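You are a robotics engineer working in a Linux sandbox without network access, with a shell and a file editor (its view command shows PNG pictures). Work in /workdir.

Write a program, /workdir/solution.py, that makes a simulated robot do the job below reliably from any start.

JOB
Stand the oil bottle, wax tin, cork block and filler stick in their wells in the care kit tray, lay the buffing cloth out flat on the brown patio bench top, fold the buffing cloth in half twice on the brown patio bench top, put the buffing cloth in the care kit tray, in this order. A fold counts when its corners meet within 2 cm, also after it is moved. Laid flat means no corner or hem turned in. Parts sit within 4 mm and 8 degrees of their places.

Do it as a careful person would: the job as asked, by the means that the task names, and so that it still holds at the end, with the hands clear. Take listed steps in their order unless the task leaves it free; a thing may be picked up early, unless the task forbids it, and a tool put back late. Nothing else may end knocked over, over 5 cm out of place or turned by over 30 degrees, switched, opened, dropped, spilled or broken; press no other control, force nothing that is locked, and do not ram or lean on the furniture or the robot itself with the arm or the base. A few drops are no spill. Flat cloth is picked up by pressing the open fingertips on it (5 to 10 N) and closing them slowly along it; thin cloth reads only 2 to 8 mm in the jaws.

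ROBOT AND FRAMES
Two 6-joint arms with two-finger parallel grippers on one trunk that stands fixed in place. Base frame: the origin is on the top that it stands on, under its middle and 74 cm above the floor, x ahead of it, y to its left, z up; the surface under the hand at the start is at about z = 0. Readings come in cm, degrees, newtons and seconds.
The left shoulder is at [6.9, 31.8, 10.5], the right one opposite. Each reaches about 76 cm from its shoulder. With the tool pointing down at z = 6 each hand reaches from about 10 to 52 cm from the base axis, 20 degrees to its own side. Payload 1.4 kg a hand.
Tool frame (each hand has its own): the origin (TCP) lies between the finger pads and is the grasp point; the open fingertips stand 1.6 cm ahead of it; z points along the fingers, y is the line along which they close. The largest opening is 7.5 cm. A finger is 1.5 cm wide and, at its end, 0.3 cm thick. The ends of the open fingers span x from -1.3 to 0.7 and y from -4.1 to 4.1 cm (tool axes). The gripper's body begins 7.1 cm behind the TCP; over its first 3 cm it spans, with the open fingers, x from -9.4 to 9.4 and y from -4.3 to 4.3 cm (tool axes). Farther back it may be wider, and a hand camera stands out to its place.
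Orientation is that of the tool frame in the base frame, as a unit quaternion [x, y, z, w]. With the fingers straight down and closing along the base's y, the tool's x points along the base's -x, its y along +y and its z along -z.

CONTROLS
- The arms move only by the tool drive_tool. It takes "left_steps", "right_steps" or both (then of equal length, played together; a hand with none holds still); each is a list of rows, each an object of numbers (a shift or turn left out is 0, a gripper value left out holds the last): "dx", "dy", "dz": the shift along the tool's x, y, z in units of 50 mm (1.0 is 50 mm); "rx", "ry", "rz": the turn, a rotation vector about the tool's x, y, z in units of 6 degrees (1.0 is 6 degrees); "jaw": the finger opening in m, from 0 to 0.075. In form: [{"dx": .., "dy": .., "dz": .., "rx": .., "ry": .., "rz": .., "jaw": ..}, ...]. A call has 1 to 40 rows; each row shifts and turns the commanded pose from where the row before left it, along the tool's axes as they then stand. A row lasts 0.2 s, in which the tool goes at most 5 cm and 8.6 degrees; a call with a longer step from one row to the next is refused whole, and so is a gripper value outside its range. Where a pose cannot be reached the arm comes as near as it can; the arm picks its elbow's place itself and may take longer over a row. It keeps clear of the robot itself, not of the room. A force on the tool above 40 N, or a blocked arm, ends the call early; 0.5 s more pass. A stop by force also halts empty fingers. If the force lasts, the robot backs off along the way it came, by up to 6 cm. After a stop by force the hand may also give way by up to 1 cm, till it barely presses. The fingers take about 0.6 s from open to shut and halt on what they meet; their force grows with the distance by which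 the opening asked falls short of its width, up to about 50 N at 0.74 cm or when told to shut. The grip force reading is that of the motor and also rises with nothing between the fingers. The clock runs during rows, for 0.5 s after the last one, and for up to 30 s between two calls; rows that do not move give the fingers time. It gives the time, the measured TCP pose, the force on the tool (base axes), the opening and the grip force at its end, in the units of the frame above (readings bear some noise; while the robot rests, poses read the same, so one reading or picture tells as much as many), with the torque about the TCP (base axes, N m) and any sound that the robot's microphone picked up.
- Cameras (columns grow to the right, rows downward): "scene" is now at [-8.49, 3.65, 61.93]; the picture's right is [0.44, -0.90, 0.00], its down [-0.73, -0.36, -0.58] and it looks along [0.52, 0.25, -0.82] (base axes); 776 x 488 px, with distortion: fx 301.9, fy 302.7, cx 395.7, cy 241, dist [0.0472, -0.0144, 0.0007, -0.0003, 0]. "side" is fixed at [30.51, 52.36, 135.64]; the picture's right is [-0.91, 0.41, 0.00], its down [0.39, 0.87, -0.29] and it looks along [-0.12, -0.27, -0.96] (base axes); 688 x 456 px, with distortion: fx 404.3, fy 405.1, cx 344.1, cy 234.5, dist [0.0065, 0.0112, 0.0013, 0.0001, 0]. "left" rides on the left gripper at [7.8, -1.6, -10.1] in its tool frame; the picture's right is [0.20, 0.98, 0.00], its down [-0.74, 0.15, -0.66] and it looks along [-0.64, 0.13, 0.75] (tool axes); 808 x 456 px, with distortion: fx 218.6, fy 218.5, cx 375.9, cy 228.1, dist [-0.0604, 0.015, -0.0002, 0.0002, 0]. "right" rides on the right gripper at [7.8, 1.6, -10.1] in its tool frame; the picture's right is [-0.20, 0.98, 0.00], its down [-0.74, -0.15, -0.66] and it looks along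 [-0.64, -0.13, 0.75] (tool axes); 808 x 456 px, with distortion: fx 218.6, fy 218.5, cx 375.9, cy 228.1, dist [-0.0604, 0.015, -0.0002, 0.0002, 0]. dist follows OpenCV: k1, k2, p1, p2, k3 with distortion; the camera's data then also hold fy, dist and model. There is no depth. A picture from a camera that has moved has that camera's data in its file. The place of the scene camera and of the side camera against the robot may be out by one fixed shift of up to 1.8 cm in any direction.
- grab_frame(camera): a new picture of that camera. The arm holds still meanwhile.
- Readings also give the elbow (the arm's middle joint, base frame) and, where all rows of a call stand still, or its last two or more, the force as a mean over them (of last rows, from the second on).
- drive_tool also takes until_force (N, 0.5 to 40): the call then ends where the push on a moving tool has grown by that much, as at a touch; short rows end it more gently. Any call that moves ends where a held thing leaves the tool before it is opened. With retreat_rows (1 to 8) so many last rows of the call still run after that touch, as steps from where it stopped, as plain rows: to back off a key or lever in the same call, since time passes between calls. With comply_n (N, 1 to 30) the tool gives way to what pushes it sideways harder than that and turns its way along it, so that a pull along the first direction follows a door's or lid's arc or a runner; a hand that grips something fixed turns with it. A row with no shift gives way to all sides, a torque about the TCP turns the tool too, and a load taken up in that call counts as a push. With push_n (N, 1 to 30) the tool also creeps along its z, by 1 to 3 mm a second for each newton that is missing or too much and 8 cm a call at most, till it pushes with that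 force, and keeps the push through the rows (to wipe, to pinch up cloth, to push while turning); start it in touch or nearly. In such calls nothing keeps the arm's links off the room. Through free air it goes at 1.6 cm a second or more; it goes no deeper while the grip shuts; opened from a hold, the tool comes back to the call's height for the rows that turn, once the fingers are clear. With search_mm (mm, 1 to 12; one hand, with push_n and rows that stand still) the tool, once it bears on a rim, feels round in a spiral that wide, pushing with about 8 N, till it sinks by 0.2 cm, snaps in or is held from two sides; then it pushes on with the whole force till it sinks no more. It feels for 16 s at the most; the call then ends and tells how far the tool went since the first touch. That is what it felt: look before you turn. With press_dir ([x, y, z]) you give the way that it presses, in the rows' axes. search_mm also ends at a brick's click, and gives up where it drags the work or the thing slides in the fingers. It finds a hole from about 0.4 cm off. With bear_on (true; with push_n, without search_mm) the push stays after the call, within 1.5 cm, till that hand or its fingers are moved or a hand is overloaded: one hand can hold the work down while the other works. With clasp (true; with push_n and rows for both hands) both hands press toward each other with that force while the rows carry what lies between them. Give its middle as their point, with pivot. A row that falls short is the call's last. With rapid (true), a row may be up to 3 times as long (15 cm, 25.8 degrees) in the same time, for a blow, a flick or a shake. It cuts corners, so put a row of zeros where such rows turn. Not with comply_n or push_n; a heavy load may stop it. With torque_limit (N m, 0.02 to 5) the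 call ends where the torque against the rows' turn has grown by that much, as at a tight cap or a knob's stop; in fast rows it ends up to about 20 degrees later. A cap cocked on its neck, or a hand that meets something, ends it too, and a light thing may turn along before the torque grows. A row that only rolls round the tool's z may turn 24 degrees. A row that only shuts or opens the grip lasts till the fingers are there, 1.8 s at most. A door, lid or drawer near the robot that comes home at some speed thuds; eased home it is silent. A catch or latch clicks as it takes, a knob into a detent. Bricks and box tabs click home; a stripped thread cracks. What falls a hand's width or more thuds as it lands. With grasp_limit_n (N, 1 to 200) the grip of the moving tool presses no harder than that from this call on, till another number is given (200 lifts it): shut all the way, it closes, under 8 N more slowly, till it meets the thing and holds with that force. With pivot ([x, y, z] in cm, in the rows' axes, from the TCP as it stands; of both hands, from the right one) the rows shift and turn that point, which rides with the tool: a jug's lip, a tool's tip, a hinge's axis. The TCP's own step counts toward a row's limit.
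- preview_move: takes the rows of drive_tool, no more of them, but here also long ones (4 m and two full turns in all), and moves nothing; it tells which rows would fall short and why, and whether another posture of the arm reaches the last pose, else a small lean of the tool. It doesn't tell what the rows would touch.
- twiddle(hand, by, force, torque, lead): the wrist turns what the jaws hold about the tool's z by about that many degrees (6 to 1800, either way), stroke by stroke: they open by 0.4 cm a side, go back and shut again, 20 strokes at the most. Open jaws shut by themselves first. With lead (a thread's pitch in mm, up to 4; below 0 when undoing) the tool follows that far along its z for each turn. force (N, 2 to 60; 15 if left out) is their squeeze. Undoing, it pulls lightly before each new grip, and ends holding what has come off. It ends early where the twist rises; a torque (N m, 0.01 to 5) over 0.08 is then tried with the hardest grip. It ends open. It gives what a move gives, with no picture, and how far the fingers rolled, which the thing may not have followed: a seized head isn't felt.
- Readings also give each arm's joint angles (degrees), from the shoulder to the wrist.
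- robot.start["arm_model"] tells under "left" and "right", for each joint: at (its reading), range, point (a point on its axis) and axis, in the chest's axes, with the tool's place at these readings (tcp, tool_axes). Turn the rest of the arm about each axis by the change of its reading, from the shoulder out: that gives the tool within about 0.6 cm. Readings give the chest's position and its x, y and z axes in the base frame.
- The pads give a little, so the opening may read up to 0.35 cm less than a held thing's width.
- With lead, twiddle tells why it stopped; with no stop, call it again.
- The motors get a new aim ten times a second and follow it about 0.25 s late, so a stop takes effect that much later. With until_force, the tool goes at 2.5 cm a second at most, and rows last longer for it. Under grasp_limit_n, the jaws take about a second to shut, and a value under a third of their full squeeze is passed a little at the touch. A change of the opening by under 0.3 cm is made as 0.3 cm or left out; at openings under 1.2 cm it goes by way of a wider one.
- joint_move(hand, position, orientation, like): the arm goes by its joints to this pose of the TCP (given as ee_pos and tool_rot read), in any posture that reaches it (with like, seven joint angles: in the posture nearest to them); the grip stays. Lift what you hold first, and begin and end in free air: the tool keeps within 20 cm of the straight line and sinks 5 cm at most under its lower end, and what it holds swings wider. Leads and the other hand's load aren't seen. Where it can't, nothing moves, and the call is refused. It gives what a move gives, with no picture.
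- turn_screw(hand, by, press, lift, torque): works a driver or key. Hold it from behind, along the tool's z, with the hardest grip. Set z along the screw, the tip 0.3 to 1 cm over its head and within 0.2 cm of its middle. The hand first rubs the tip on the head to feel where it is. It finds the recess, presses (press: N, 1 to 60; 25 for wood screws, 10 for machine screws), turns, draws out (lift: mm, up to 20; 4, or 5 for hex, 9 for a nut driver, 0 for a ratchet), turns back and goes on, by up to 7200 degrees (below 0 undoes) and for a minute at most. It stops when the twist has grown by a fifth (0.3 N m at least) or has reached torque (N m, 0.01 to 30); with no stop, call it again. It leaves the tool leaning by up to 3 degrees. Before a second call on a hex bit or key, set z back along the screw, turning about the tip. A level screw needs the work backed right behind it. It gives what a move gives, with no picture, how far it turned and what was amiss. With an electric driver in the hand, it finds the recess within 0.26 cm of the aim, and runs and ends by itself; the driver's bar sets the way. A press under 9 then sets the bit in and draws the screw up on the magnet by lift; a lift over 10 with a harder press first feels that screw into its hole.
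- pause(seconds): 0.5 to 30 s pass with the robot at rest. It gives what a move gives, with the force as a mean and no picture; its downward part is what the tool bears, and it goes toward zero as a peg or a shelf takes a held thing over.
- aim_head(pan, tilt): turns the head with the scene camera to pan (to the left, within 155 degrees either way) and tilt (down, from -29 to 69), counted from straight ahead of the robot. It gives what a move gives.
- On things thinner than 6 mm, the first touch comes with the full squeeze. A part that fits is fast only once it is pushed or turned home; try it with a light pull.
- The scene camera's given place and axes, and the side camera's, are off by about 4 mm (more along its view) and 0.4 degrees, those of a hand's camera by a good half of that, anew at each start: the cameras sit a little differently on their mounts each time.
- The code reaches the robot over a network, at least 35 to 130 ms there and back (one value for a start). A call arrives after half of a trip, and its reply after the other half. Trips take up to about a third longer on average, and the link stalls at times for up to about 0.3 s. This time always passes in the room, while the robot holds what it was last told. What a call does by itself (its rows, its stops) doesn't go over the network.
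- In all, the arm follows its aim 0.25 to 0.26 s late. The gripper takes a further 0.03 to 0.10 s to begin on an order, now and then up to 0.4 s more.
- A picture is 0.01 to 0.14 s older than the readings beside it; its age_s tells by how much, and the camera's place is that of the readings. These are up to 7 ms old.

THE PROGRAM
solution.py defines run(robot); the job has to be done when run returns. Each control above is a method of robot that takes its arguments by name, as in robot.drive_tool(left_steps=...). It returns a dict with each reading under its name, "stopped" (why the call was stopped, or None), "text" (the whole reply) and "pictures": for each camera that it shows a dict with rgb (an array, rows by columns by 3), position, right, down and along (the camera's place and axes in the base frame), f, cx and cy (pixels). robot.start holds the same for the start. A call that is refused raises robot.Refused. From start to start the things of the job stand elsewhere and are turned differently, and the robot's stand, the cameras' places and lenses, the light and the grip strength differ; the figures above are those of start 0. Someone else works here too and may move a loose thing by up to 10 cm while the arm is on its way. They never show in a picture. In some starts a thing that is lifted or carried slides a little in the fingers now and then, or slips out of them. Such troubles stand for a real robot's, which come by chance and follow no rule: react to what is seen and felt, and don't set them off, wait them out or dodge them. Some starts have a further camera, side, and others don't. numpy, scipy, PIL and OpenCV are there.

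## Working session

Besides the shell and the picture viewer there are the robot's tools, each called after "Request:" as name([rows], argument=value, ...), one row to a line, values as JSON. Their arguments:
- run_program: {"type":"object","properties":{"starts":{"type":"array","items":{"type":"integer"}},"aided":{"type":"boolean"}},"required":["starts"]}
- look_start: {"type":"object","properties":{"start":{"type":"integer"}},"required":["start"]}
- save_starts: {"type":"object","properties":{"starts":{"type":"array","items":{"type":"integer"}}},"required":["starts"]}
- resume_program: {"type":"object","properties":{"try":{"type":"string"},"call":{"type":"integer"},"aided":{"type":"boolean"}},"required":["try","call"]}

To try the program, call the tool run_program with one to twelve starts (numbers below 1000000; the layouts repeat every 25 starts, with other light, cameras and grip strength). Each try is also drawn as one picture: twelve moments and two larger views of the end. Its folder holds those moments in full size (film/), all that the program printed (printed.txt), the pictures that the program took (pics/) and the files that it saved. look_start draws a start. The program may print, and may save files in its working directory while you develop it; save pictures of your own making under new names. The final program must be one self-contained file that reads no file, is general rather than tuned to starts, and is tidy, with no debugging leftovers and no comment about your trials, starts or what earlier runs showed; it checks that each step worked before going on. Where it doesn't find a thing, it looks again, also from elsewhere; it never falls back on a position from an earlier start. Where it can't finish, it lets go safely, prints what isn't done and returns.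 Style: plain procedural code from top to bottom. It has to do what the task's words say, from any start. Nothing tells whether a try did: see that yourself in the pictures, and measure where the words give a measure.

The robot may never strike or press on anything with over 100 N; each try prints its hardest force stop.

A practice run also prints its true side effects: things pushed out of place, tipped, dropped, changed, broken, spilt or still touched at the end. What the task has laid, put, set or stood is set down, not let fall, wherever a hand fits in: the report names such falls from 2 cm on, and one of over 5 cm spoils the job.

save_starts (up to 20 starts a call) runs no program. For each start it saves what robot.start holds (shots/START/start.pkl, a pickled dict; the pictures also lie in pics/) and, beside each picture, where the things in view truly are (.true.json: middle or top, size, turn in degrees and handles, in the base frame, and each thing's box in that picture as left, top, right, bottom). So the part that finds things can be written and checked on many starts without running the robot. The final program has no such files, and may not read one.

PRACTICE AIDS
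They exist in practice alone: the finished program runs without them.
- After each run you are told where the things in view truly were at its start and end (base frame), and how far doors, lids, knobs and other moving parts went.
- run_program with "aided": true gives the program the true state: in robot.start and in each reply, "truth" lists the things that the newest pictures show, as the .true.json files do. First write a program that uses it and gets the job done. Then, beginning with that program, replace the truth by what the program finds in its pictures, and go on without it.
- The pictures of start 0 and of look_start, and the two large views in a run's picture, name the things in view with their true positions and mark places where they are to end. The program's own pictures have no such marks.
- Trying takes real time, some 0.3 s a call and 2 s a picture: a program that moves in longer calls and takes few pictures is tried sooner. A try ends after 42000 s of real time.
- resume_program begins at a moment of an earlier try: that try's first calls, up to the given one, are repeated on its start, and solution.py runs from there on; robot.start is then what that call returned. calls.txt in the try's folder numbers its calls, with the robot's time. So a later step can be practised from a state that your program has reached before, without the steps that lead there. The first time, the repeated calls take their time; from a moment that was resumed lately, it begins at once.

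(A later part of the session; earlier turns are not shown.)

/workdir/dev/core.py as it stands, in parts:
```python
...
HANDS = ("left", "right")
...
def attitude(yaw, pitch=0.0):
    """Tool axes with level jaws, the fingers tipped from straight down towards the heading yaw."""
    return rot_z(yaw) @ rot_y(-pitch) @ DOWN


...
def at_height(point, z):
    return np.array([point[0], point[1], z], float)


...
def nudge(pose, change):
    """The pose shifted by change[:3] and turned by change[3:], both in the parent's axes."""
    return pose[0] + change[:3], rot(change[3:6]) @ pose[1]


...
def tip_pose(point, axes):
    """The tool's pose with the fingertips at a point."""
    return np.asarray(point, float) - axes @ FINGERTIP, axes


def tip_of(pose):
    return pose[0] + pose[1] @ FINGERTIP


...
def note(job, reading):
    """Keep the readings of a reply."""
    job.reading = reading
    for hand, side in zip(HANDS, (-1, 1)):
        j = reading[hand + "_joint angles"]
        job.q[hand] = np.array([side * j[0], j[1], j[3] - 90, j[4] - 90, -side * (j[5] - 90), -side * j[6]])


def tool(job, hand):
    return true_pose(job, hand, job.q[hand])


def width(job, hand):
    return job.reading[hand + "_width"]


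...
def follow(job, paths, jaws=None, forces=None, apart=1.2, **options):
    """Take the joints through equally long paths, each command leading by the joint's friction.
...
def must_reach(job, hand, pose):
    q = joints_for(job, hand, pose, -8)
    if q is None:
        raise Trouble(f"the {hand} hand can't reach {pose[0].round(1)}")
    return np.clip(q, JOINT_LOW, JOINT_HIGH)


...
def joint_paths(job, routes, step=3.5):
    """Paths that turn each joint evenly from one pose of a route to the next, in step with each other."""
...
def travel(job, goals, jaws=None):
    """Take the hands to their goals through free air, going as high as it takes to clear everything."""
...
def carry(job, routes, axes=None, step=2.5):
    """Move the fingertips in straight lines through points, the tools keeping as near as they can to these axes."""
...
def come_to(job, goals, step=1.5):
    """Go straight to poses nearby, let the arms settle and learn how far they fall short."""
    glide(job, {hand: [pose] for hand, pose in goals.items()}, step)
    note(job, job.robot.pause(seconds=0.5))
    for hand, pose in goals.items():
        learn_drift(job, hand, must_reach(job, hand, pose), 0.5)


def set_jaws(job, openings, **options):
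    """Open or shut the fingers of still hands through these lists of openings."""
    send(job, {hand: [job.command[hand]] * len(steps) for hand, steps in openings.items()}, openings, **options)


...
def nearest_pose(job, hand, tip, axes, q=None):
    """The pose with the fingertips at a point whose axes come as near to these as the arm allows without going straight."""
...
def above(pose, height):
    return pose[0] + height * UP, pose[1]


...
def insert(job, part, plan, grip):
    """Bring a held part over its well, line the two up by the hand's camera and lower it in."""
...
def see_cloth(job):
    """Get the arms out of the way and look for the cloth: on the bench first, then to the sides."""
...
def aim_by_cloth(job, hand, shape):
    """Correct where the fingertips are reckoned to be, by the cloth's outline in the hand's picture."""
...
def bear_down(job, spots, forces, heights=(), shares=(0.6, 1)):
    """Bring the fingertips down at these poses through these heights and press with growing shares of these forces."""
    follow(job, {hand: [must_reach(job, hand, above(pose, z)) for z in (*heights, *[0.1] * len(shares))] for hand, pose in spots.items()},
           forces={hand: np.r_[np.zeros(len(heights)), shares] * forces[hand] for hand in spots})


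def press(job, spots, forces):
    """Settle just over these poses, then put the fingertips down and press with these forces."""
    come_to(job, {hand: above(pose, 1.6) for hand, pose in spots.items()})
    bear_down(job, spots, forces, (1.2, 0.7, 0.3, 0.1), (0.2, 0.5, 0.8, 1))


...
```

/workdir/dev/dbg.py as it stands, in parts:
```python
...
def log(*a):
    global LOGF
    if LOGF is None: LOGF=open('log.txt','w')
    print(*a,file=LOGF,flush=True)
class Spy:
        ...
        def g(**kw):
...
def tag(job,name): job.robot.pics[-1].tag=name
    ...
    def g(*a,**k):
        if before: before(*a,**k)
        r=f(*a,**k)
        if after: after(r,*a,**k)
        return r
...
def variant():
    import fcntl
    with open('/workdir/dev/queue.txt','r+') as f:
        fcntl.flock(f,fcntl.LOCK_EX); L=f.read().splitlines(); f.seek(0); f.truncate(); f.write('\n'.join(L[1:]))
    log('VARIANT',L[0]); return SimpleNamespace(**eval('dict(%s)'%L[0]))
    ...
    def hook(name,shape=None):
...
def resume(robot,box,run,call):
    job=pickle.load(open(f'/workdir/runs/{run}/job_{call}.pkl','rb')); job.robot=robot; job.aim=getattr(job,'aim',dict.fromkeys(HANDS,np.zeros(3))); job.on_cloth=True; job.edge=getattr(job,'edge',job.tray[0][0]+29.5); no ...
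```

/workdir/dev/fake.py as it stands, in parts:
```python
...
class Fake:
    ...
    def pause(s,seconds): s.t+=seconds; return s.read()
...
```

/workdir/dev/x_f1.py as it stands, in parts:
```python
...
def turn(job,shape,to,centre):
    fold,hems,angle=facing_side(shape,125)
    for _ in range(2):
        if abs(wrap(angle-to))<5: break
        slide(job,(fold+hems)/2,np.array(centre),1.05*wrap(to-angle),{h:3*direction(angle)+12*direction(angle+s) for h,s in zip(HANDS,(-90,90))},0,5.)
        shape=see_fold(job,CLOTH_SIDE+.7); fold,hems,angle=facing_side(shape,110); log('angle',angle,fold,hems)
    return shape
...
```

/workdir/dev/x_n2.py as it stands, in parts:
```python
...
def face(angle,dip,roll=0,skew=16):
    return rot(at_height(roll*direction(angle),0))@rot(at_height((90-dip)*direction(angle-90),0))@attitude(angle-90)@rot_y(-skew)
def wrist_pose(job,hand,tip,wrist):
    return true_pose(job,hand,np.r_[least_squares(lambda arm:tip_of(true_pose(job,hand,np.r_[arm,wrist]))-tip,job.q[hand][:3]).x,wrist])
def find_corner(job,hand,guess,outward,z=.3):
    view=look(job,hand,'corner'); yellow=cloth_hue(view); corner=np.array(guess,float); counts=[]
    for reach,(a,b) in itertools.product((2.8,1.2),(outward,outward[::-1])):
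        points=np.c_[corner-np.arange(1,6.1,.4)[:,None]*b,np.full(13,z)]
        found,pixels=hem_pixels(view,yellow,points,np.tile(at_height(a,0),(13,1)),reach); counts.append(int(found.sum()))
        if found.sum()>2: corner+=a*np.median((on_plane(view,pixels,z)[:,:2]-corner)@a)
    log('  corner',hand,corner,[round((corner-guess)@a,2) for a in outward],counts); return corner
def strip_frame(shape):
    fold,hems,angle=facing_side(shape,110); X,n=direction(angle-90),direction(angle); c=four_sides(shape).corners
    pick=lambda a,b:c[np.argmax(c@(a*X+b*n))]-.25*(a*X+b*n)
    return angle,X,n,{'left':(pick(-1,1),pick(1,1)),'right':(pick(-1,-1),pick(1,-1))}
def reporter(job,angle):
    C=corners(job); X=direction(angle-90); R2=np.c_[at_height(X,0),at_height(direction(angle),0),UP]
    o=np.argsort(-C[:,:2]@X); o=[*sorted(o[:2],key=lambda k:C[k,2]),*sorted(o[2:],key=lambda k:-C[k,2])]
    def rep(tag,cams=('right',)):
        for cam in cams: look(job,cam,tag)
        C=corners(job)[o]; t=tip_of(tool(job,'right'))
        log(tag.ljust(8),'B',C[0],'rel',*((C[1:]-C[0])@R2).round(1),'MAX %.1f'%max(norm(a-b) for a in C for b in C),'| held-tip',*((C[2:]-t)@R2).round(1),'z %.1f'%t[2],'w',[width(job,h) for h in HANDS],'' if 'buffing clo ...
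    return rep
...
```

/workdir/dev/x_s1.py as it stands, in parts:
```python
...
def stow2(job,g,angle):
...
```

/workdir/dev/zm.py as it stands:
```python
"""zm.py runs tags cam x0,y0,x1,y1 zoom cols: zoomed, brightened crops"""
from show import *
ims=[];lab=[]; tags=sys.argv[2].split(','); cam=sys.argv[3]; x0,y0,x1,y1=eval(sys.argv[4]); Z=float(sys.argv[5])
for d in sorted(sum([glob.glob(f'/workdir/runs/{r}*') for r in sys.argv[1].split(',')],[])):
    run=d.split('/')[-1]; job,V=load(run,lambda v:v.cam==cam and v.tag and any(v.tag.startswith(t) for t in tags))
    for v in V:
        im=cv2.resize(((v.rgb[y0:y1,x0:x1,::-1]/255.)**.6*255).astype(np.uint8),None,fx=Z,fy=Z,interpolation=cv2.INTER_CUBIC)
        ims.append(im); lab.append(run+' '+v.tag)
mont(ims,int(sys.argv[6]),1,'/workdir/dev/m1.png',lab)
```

```bash
cd /workdir/dev; cat ../runs/171_start130/log.txt; python3 zm.py 171 gathered,in,free,lshut,top,near,placed,opened,out,end right 220,50,500,290 1.5 4
```

```text
VARIANT run='125_start130',call=7
@0 fold call 1 t 678 open 0.52 cover 0.54 sides [36.2 18.1 36.3 17.9] gaps [0.3 0.3 0.7 0.5] pairs [ 0.4  0.7 34.7 35.  35.3 35.6] w [0.0, 0.0]
   C [[23.8, -35.0, 0.3], [55.7, -20.5, 0.3], [56.4, -20.6, 0.2], [24.1, -34.9, 0.1]]
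  press {'left': 5.0, 'right': 5.0} (array([ 0.1, -0.2,  0.3]), [3.4, -6.3, 11.3]) (array([-0. , -0.3, -0.3]), [-0.2, 1.5, 3.3])
@1 fold call 9 t 704 open 0.51 cover 0.54 sides [36.1 18.  36.3 18. ] gaps [0.3 0.2 0.5 0.5] pairs [ 0.4  0.7 34.8 35.1 35.3 35.6] w [0.0, 0.0]
   C [[22.3, -32.4, 0.3], [56.5, -24.6, 0.3], [57.1, -24.9, 0.2], [22.6, -32.4, 0.1]]
angle 103.01235150348312 [ 36.06 -11.63] [ 40.11 -29.15]
aim left [-0.12  0.22  0.  ] [-0.09  0.09  0.02  0.13] 14 0.3
aim right [ 0.86 -1.03  0.  ] [ 0.04  0.07 -0.02  0.06] 57 0.2
  press {'left': 10.0} (array([ 0.3, -0.4,  0.8]), [-1.5, 0.8, 14.5])
pressed  B [ 57.1 -24.8   0.2] rel [-0.5  0.3  0.1] [-35.3  -0.1   0.1] [-35.   -0.1  -0.1] MAX 35.3 | held-tip [-3.5  1.4 -1.5] [-3.2  1.5 -1.7] z 1.8 w [6.04, 2.98] 
gathered B [ 56.6 -25.1   0.2] rel [-0.6  0.4  0.2] [-34.4   0.    0.2] [-34.5   0.2  -0.1] MAX 34.5 | held-tip [-3.1  1.4 -1.4] [-3.3  1.6 -1.7] z 1.8 w [3.83, 2.98] 
in       B [ 56.6 -25.1   0.2] rel [-0.6  0.4  0.2] [-34.4   0.    0.4] [-34.4   0.1   0.2] MAX 34.4 | held-tip [-3.4 -1.5 -1.1] [-3.4 -1.4 -1.3] z 1.7 w [3.83, 2.98] 
lifted   B [ 56.5 -25.1   0.3] rel [-0.6  0.4  0.1] [-34.2  -0.1   0. ] [-33.    0.2   0.3] MAX 34.2 | held-tip [-3.1 -1.8 -1.1] [-1.9 -1.5 -0.8] z 1.4 w [3.83, 1.23] 
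shut     B [ 56.5 -25.2   0.3] rel [-0.9  0.2  0.1] [-34.7   0.2   0.7] [-32.9   0.5   0.8] MAX 34.7 | held-tip [-3.7 -1.5 -0.5] [-1.9 -1.2 -0.4] z 1.5 w [3.83, 0.23] 
free     B [ 56.5 -25.2   0.3] rel [-0.9  0.2  0.1] [-34.6  -0.1   0.5] [-32.9   0.3   0.8] MAX 34.6 | held-tip [-3.6 -1.8 -0.7] [-1.9 -1.4 -0.4] z 1.5 w [4.11, 0.23] 
  corner left [ 18.01 -16.59] [np.float64(-0.7), np.float64(0.92)] [13, 13, 13, 13]
  press {'left': 12.0} (array([0.1, 0.1, 0.5]), [1.5, -4.4, 18.2])
lpress   B [ 56.5 -25.2   0.3] rel [-0.9  0.2  0.1] [-34.8  -0.1   0.9] [-32.9   0.3   0.8] MAX 34.8 | held-tip [-3.9 -1.7 -0.3] [-1.9 -1.4 -0.4] z 1.5 w [4.39, 0.23] 
lshut    B [ 55.7 -24.5   0.3] rel [-0.9  0.2  0.1] [-34.3  -0.8   1.4] [-32.4  -0.4   0.9] MAX 34.3 | held-tip [-4.  -1.6  0.2] [-2.1 -1.2 -0.3] z 1.5 w [0.39, 0.23] 
top      B [ 55.7 -24.5   0.3] rel [-0.9  0.2  0.1] [-17.9   0.3  14.8] [-17.3   0.6  13. ] MAX 23.2 | held-tip [-1.6 -0.4  4.4] [-1.  -0.1  2.6] z 10.7 w [0.24, 0.2] 
  corner right [ 57.46 -24.66] [np.float64(-0.0), np.float64(-0.37)] [0, 8, 0, 8]
  corner left [52.38 -7.36] [np.float64(-0.94), np.float64(0.92)] [13, 13, 13, 13]
  corner right [ 55.1  -25.49] [np.float64(-2.48), np.float64(-0.1)] [13, 13, 13, 13]
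  corner left [52.41 -7.41] [np.float64(-0.92), np.float64(0.86)] [13, 13, 13, 13]
near     B [ 55.7 -24.5   0.3] rel [-0.9  0.2  0. ] [-4.4  1.  11.5] [-6.   1.8 10. ] MAX 12.3 | held-tip [ 2.1 -0.1  4.5] [0.5 0.7 3. ] z 7.3 w [0.24, 0.2] 
placed   B [ 55.6 -24.5   0.3] rel [-0.8  0.1  0.1] [-2.1  0.9  6.7] [-3.8  1.7  5.5] MAX 7.1 | held-tip [ 2.7 -0.1  4. ] [0.9 0.7 2.8] z 3.0 w [0.24, 0.2] 
opened   B [ 55.6 -24.6   0.3] rel [-0.8  0.2  0. ] [-4.   1.3  6.9] [-4.9  2.   5.7] MAX 8.1 | held-tip [0.8 0.3 4.3] [-0.1  0.9  3.1] z 2.9 w [0.24, 1.59] 
out      B [ 55.6 -24.6   0.3] rel [-0.8  0.2  0. ] [-9.1  2.7  0.7] [-8.7  1.8  0.7] MAX 9.5 | held-tip [-4.2  5.1 -3.2] [-3.8  4.2 -3.2] z 4.2 w [0.24, 1.59] 
lopen    B [ 55.6 -24.6   0.3] rel [-0.8  0.2  0.1] [-9.4  2.4  0.9] [-8.9  1.6  0.7] MAX 9.7 | held-tip [-4.6  4.9 -3.1] [-4.   4.1 -3.3] z 4.3 w [4.04, 1.59] 
end      B [ 55.6 -24.6   0.3] rel [-0.8  0.2  0.1] [-9.4  2.4  0.9] [-8.9  1.6  0.7] MAX 9.7 | held-tip [ -0.8   8.3 -11.8] [ -0.2   7.6 -12. ] z 13.0 w [4.04, 1.59] 
@2 fold call 71 t 773 open 0.24 cover 0.25 sides [16.3 19.1 16.7 17.8] gaps [0.2 0.4 0.6 0.3] pairs [0.8 0.9 8.2 8.9 9.  9.7] w [4.04, 1.59]
   C [[45.9, -24.4, 1.2], [54.8, -24.6, 0.4], [55.6, -24.6, 0.3], [46.6, -25.0, 1.0]]
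```

View /workdir/dev/m1.png

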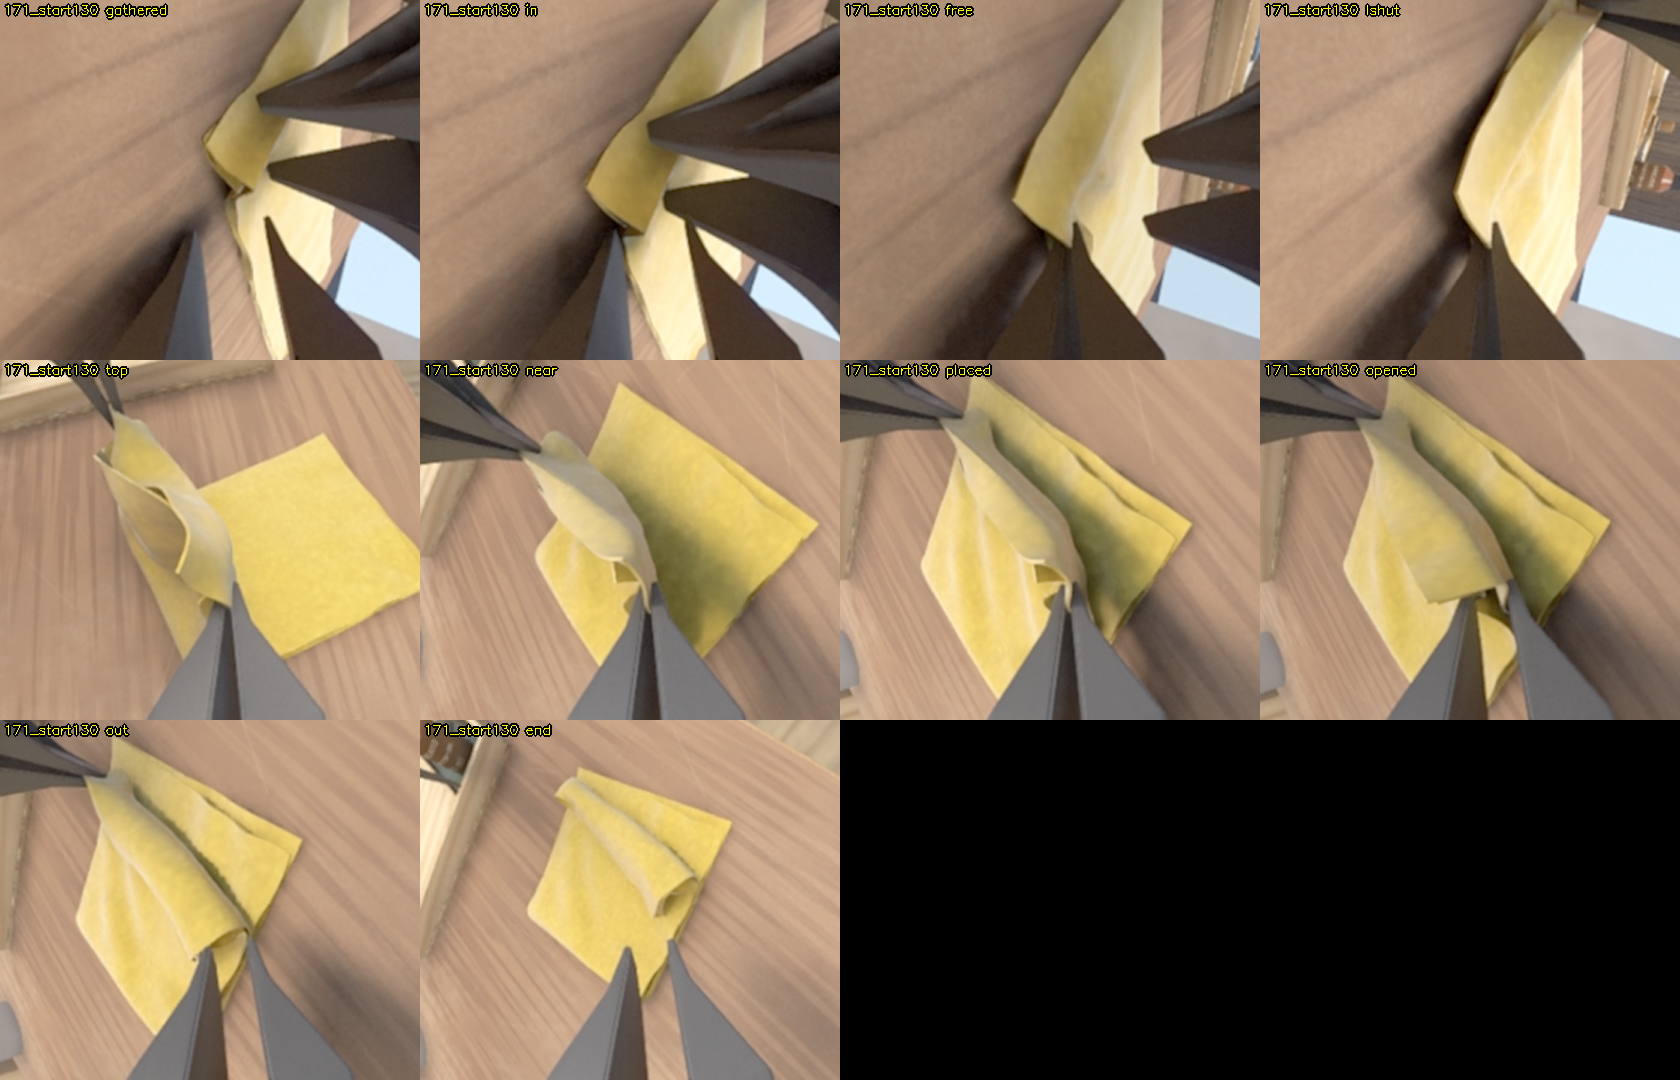

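```bash
cd /workdir/dev; cat zm.py; python3 zm.py 171 pressed,gathered,lpress,lshut,near,placed,lopen,end left 240,60,520,300 1.5 4; cp m1.png m2.png;  python3 zm.py 169 lpress,lshut,placed,end left 240,60,520,300 1.5 4; python3 -c "
import cv2,numpy as np
a=cv2.imread('m2.png');b=cv2.imread('m1.png');w=a.shape[1];b=np.pad(b,((0,0),(0,w-b.shape[1]),(0,0)));cv2.imwrite('m1.png',np.vstack([a,b]))"; grep -v '^   C' ../runs/169_start130/log.txt | cut -c1-200 | tail -12
```

```text
"""zm.py runs tags cam x0,y0,x1,y1 zoom cols: zoomed, brightened crops"""
from show import *
ims=[];lab=[]; tags=sys.argv[2].split(','); cam=sys.argv[3]; x0,y0,x1,y1=eval(sys.argv[4]); Z=float(sys.argv[5])
for d in sorted(sum([glob.glob(f'/workdir/runs/{r}*') for r in sys.argv[1].split(',')],[])):
    run=d.split('/')[-1]; job,V=load(run,lambda v:v.cam==cam and v.tag and any(v.tag.startswith(t) for t in tags))
    for v in V:
        im=cv2.resize(((v.rgb[y0:y1,x0:x1,::-1]/255.)**.6*255).astype(np.uint8),None,fx=Z,fy=Z,interpolation=cv2.INTER_CUBIC)
        ims.append(im); lab.append(run+' '+v.tag)
mont(ims,int(sys.argv[6]),1,'/workdir/dev/m1.png',lab)
lifted   B [ 56.4 -25.2   0.3] rel [-0.6  0.4  0.1] [-35.6   3.6  -0.2] [-34.9   1.8   0.4] MAX 35.8 | held-tip [-3.5  1.4 -2.2] [-2.8 -0.4 -1.6] z 2.3 w [4.04, 1.3] 
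shut     B [ 56.4 -25.2   0.3] rel [-0.6  0.4  0.1] [-35.4   3.4  -0.2] [-34.9   1.7   0. ] MAX 35.6 | held-tip [-3.3  1.3 -2.3] [-2.8 -0.5 -2.1] z 2.4 w [4.04, 0.0] 
  press {'left': 12.0} (array([-0. ,  0.2,  0.5]), [2.7, -2.5, 19.6])
lpress   B [ 56.4 -25.2   0.3] rel [-0.8  0.3  0.1] [-36.    2.8   0. ] [-34.8   0.3  -0.1] MAX 36.1 | held-tip [-3.9  0.6 -2.1] [-2.7 -1.8 -2.2] z 2.4 w [4.42, 0.0] 
lshut    B [ 55.3 -24.8   0.3] rel [-0.8  0.3  0.1] [-35.9   1.6  -0.1] [-35.    0.4  -0.2] MAX 36.0 | held-tip [-4.9  0.2 -2.2] [-4.  -1.1 -2.3] z 2.4 w [0.2, 0.0] 
top      B [ 55.3 -24.8   0.3] rel [-0.8  0.3  0.1] [-28.3  10.9  -0.1] [-30.5   9.5  -0.2] MAX 32.0 | held-tip [-12.7   9.5 -10.5] [-15.    8.1 -10.6] z 10.7 w [0.18, 0.0] 
placed   B [ 55.4 -25.2   0.2] rel [-0.7  0.4  0.1] [-16.4  13.8   1.6] [-19.4  12.8   0.8] MAX 23.3 | held-tip [-16.1  12.1  -1.7] [-19.1  11.1  -2.5] z 3.5 w [0.2, 0.0] 
opened   B [ 55.4 -25.2   0.2] rel [-0.7  0.4  0.1] [-16.4  13.8   1.6] [-19.3  12.8   0.8] MAX 23.2 | held-tip [-16.1  12.1  -1.6] [-19.   11.1  -2.4] z 3.4 w [0.2, 1.6] 
out      B [ 55.4 -25.2   0.2] rel [-0.7  0.4  0.1] [-16.4  13.8   1.6] [-19.3  12.8   0.8] MAX 23.2 | held-tip [-15.9  15.6  -2.9] [-18.8  14.7  -3.7] z 4.7 w [0.2, 1.6] 
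lopen    B [ 55.4 -25.2   0.3] rel [-0.7  0.4  0. ] [-16.5  13.8   1.5] [-19.6  12.8   0.7] MAX 23.4 | held-tip [-16.1  15.8  -3. ] [-19.1  14.7  -3.8] z 4.8 w [3.99, 1.6] 
end      B [ 55.4 -25.2   0.3] rel [-0.7  0.4  0. ] [-16.5  13.8   1.5] [-19.6  12.8   0.7] MAX 23.4 | held-tip [-12.3  19.1 -11.7] [-15.3  18.1 -12.5] z 13.5 w [3.99, 1.6] 
@2 fold call 61 t 772 open 0.27 cover 0.27 sides [17.2 18.1 18.3 18. ] gaps [0.3 0.7 0.4 0.4] pairs [ 0.8  3.3 20.8 21.6 22.5 23.4] w [3.99, 1.6]
```

View /workdir/dev/m1.png

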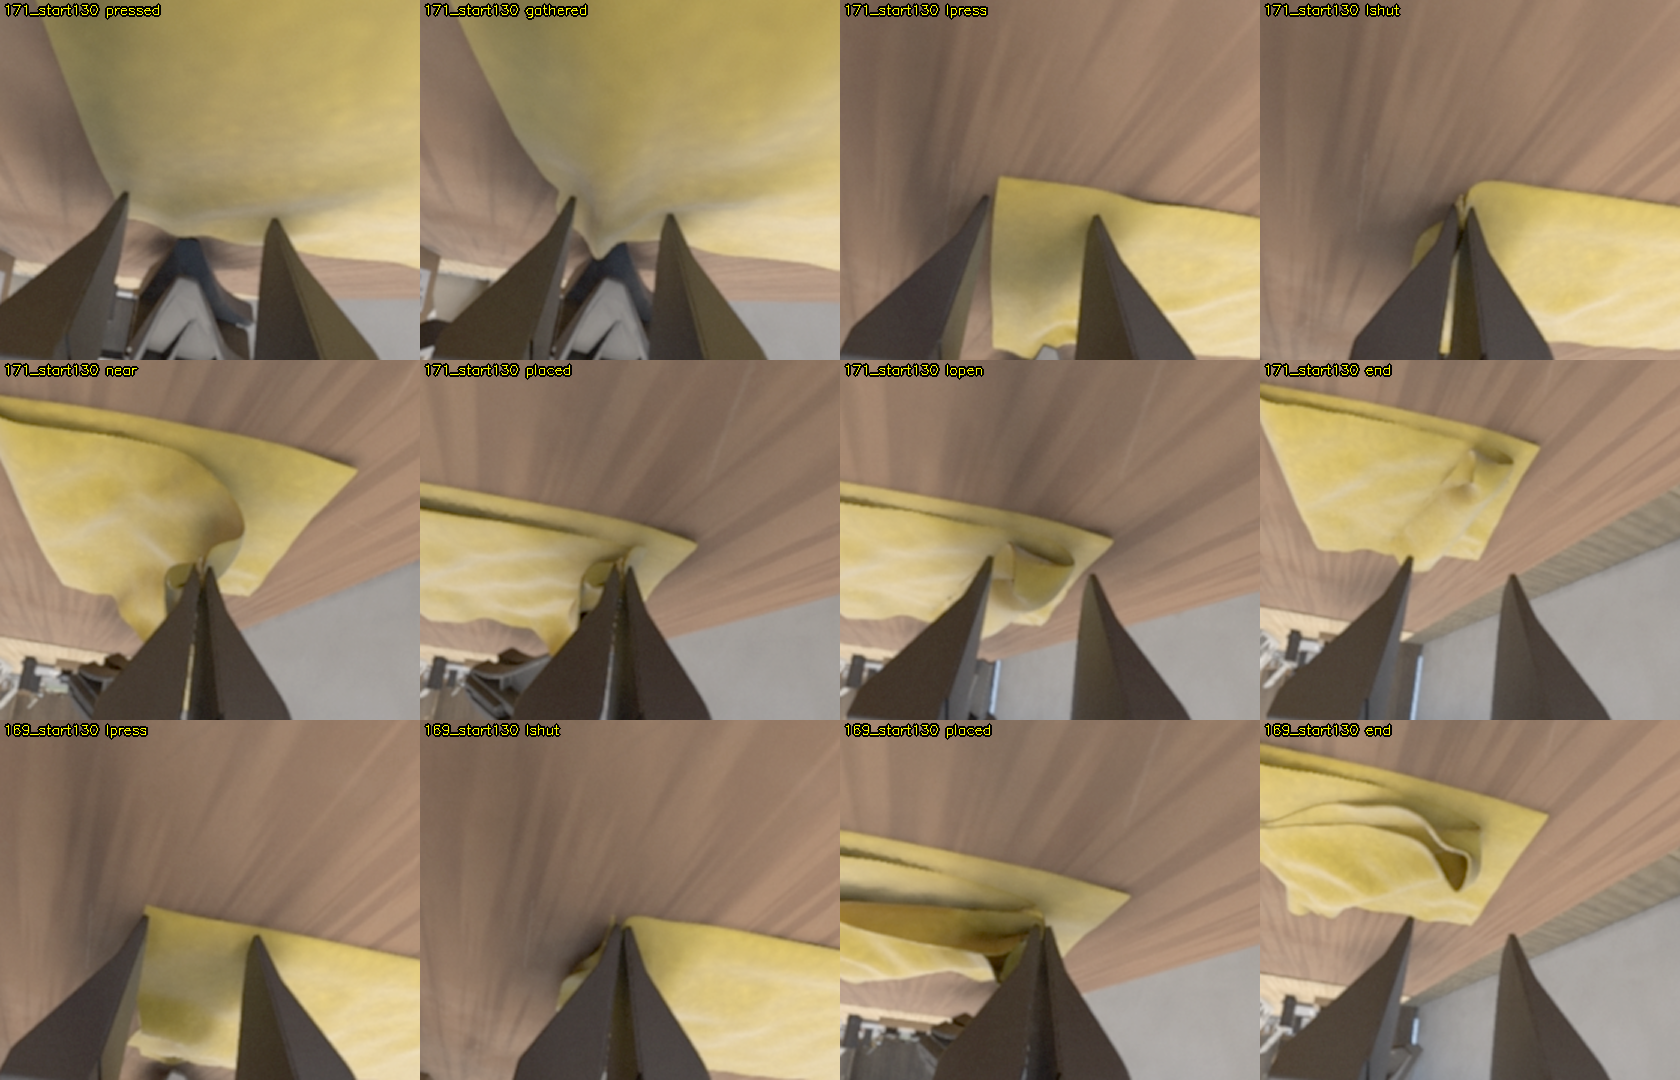

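```bash
cd /workdir/dev
cat > x_n3.py <<'EOF'
import sys; sys.path.insert(0,'/workdir/dev')
from dbg import *
from x_f1 import turn
from x_n2 import face,wrist_pose,find_corner,strip_frame,reporter,save
import x_s1
def grip(job,shape,g,rep):
    angle,X,n,E=strip_frame(shape); line=angle-180; a=g('a',3.9); dip=g('dip',33); op=g('op',3.); opA=g('opA',6.)
    def arch_at(c): return {"left":tip_pose(at_height(c+a*X+g('d',4.)*n,0),attitude(line,g('pA',38)))}
    hem=E['right'][0]+(a+g('e',-.3))*X
    def low(inset,z,opening,dip=dip,back=0): A=face(angle,dip); return nearest_pose(job,'right',at_height(hem+inset*n-back*X,z)+opening/2*A[:,1],A,job.q['right'])
    travel(job,{'right':low(-2.5,4,op),'left':above(arch_at(E['right'][0])['left'],3)},{'right':op,'left':opA}); note(job,job.robot.pause(seconds=.5))
    core.aim_by_cloth(job,'right',shape); tag(job,'side'); arch=arch_at(find_corner(job,'left',E['right'][0],(-n,-X)))
    come_to(job,{'right':low(-2.5,g('z',.35),op)})
    press(job,arch,{'left':g('FA',10.)}); rep('pressed',HANDS)
    set_jaws(job,{'left':[opA-g('gA',2.)]},grasp_limit_n=200); rep('gathered',HANDS)
    i1,i2,H,sl,z1=g('i1',1.6),g('i2',1.8),g('zc',1.2),g('sl',1.8),g('z1',.6)
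    follow(job,joint_paths(job,{'right':[low(i,g('z',.35),op) for i in (-.5,i1)]},.8),apart=-3); rep('in')
    def free(): follow(job,{'left':[must_reach(job,'left',above(arch['left'],z)) for z in (.1,.1,.1,.1,.5,1.2,2.2,3.2,4,4)]},forces={'left':np.r_[.7,.45,.2,[0]*7]*g('FA',10.)},apart=-3); rep('free')
    if sl:
        free(); follow(job,joint_paths(job,{'right':[low(i1,z1,op,back=sl)]},.6),apart=-3); rep('slid')
    S=np.linspace(0,1,5)[1:]
    follow(job,{'right':[must_reach(job,'right',low(i1+(i2-i1)*s,z1+(H-z1)*s,op*(1-s),dip-4*s,sl)) for s in S]},{'right':[max(op*(1-s),1.3) for s in S]},apart=-3)
    set_jaws(job,{'right':[0]},grasp_limit_n=g('lim',200)); rep('shut')
    if not sl: free()
    opL=g('opL',3.); b=opL/2-g('off',.3)
    def spot(c): return tip_pose(at_height(c+b*X-g('inL',1.5)*n,0),attitude(line,g('pL',16)))
    follow(job,joint_paths(job,{'left':[nudge(spot(E['left'][0]),(*-3*n,3.5,0,0,0))]}),{'left':opL},apart=-1.5)
    note(job,job.robot.pause(seconds=.5)); spots={'left':spot(find_corner(job,'left',E['left'][0],(n,-X)))}
    press(job,spots,{'left':g('FL',12.)}); rep('lpress',HANDS)
    set_jaws(job,{'left':[1.2]},grasp_limit_n=200); bear_down(job,spots,{'left':3.},(),(2,1,1)); set_jaws(job,{'left':[0]}); rep('lshut',HANDS)
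def flip(job,shape,g,rep):
    angle,X,n,E=strip_frame(shape); a=g('over',2.4); first={h:tip_of(tool(job,h))[:2] for h in HANDS}
    last={'left':E['left'][1]-3.6*X-g('inL',1.5)*n,'right':E['right'][1]-a*X+g('i2',1.8)*n}; H=g('H',10.5); w0=job.q['right'][3:].copy()
    def move(stops,step=2,jaws=None):
        routes={h:[] for h in HANDS}
        for s,z,t in stops:
            tips={h:at_height(first[h]+s*(last[h]-first[h]),z-(h=='left')*g('lowL',.5)) for h in HANDS}
            routes['left'].append(nearest_pose(job,'left',tips['left'],attitude(angle-180,g('pL',16)+s*18),job.q['left']))
            routes['right'].append(wrist_pose(job,'right',tips['right'],w0+t*(np.array([-5,g('q4',42),-114])-w0)+(0,g('bulge',12)*4*t*(1-t),0)))
        follow(job,joint_paths(job,routes,step),jaws,apart=-1.5)
    move([(.02,4.5,.05),(.12,.74*H,.25),(.3,.96*H,.5),(.5,H,.65)]); rep('top',('right','scene'))
    def aim():
        last['right']=find_corner(job,'right',E['right'][1],(X,-n))-a*X+g('i2',1.8)*n
        last['left']=find_corner(job,'left',E['left'][1],(X,n))-g('overL',2.5)*X-g('inL',1.5)*n
    move([(.7,.9*H,.8),(.82,.66*H,.95)]); note(job,job.robot.pause(seconds=.5)); aim(); rep('near',HANDS)
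    move([(1,g('zp',1.7),1)]); rep('placed',('right','scene','left'))
    set_jaws(job,dict.fromkeys(HANDS,[g('ro',1.6)])); rep('opened',HANDS)
    move([(1+g('out',3.)/30,g('zp',1.7)-.2,1)],1.); rep('out',HANDS)
    carry(job,{h:[tip_of(tool(job,h))+(0,2*s,4),tip_of(tool(job,h))+(-3,4*s,9)] for h,s in zip(HANDS,(1,-1))},step=2); rep('end',HANDS)
@guarded
def run(robot,box):
    v=variant(); g=lambda k,d:getattr(v,k,d); job=resume(robot,box,v.run,v.call)
    shape=see_cloth(job); job.hook('fold',shape); shape=turn(job,shape,g('to',100),(g('cx',37.),-21.)); rep=reporter(job,strip_frame(shape)[0])
    grip(job,shape,g,rep)
    if width(job,'right')<.1: return
    flip(job,shape,g,rep)
    shape=see_cloth(job); job.hook('fold',shape)
    if g('stow',0): x_s1.stow2(job,g,180.)
EOF
cat > two.py <<'EOF'
"""two.py RUN righttags lefttags"""
import sys,os,cv2,numpy as np
r=sys.argv[1]; out=[]
for tags,cam,box in ((sys.argv[2],'right','220,50,500,290'),(sys.argv[3],'left','240,60,520,300')):
    if tags=='-': continue
    os.system(f'python3 zm.py {r} {tags} {cam} {box} 1.15 5 >/dev/null'); a=cv2.imread('m1.png'); out.append(np.pad(a,((0,0),(0,1610-a.shape[1]),(0,0))))
cv2.imwrite('m1.png',np.vstack(out))
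os.system(f"grep -v '^   C\\|^  press\\|^angle\\|^@0\\|^@1' ../runs/{r}*/log.txt | sed 's/np.float64//g; s/  */ /g' | cut -c1-190")
EOF
cp x_n3.py ../solution.py; echo "run='125_start130',call=7" > queue.txt; sed -n '/def turn/,/^def /p' x_f1.py
```

```text
def turn(job,shape,to,centre):
    fold,hems,angle=facing_side(shape,125)
    for _ in range(2):
        if abs(wrap(angle-to))<5: break
        slide(job,(fold+hems)/2,np.array(centre),1.05*wrap(to-angle),{h:3*direction(angle)+12*direction(angle+s) for h,s in zip(HANDS,(-90,90))},0,5.)
        shape=see_fold(job,CLOTH_SIDE+.7); fold,hems,angle=facing_side(shape,110); log('angle',angle,fold,hems)
    return shape
def grip(job,shape,g,rep=None):
```

Request:
resume_program(try="163_start130", call=357, aided=true)

```text
start 130: the program ran to its end; ended at 786 s after 70 calls; force stops 0; side effects: none; picture: runs/172_start130/film.png
truly, at the start (base frame, cm): worktop oil bottle middle [50.2, 34.7, 5.2], turned 119.0 degrees; wax tin middle [39.8, -10.5, 1.9], turned -20.0 degrees; cork block middle [54.2, 0.0, 1.9], turned 137.0 degrees; filler stick middle [59.3, 22.9, 3.4], turned 0.0 degrees; buffing cloth middle [9.4, 66.1, 2.1], its own corners [[22.5, 68.5, 0.4], [10.2, 70.7, 0.1], [-3.1, 69.0, 0.1], [5.3, 56.1, 0.1]], 20% lying open; brown patio bench top top [27.0, -15.0, 0.0], turned -90.0 degrees; care kit tray top [28.6, 17.0, 0.6], turned -90.0 degrees; care kit tray middle [32.5, 17.0, 1.8], turned 90.0 degrees
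truly, at the end (base frame, cm): worktop oil bottle middle [44.7, 8.2, 5.8], turned 56.0 degrees; wax tin middle [44.5, 14.8, 2.5], turned -19.0 degrees; cork block middle [44.6, 21.9, 2.5], turned -90.0 degrees; filler stick middle [44.7, 26.8, 4.0], turned -13.0 degrees; buffing cloth middle [46.1, -18.1, 0.5], its own corners [[58.5, -23.0, 0.1], [54.6, -24.1, 0.3], [55.2, -24.3, 0.1], [57.2, -22.5, 0.3]], 27% lying open; brown patio bench top top [27.0, -15.0, 0.0], turned -90.0 degrees; care kit tray top [28.6, 17.0, 0.6], turned -90.0 degrees; care kit carton middle [4.5, -61.0, 5.5], turned 96.0 degrees
```

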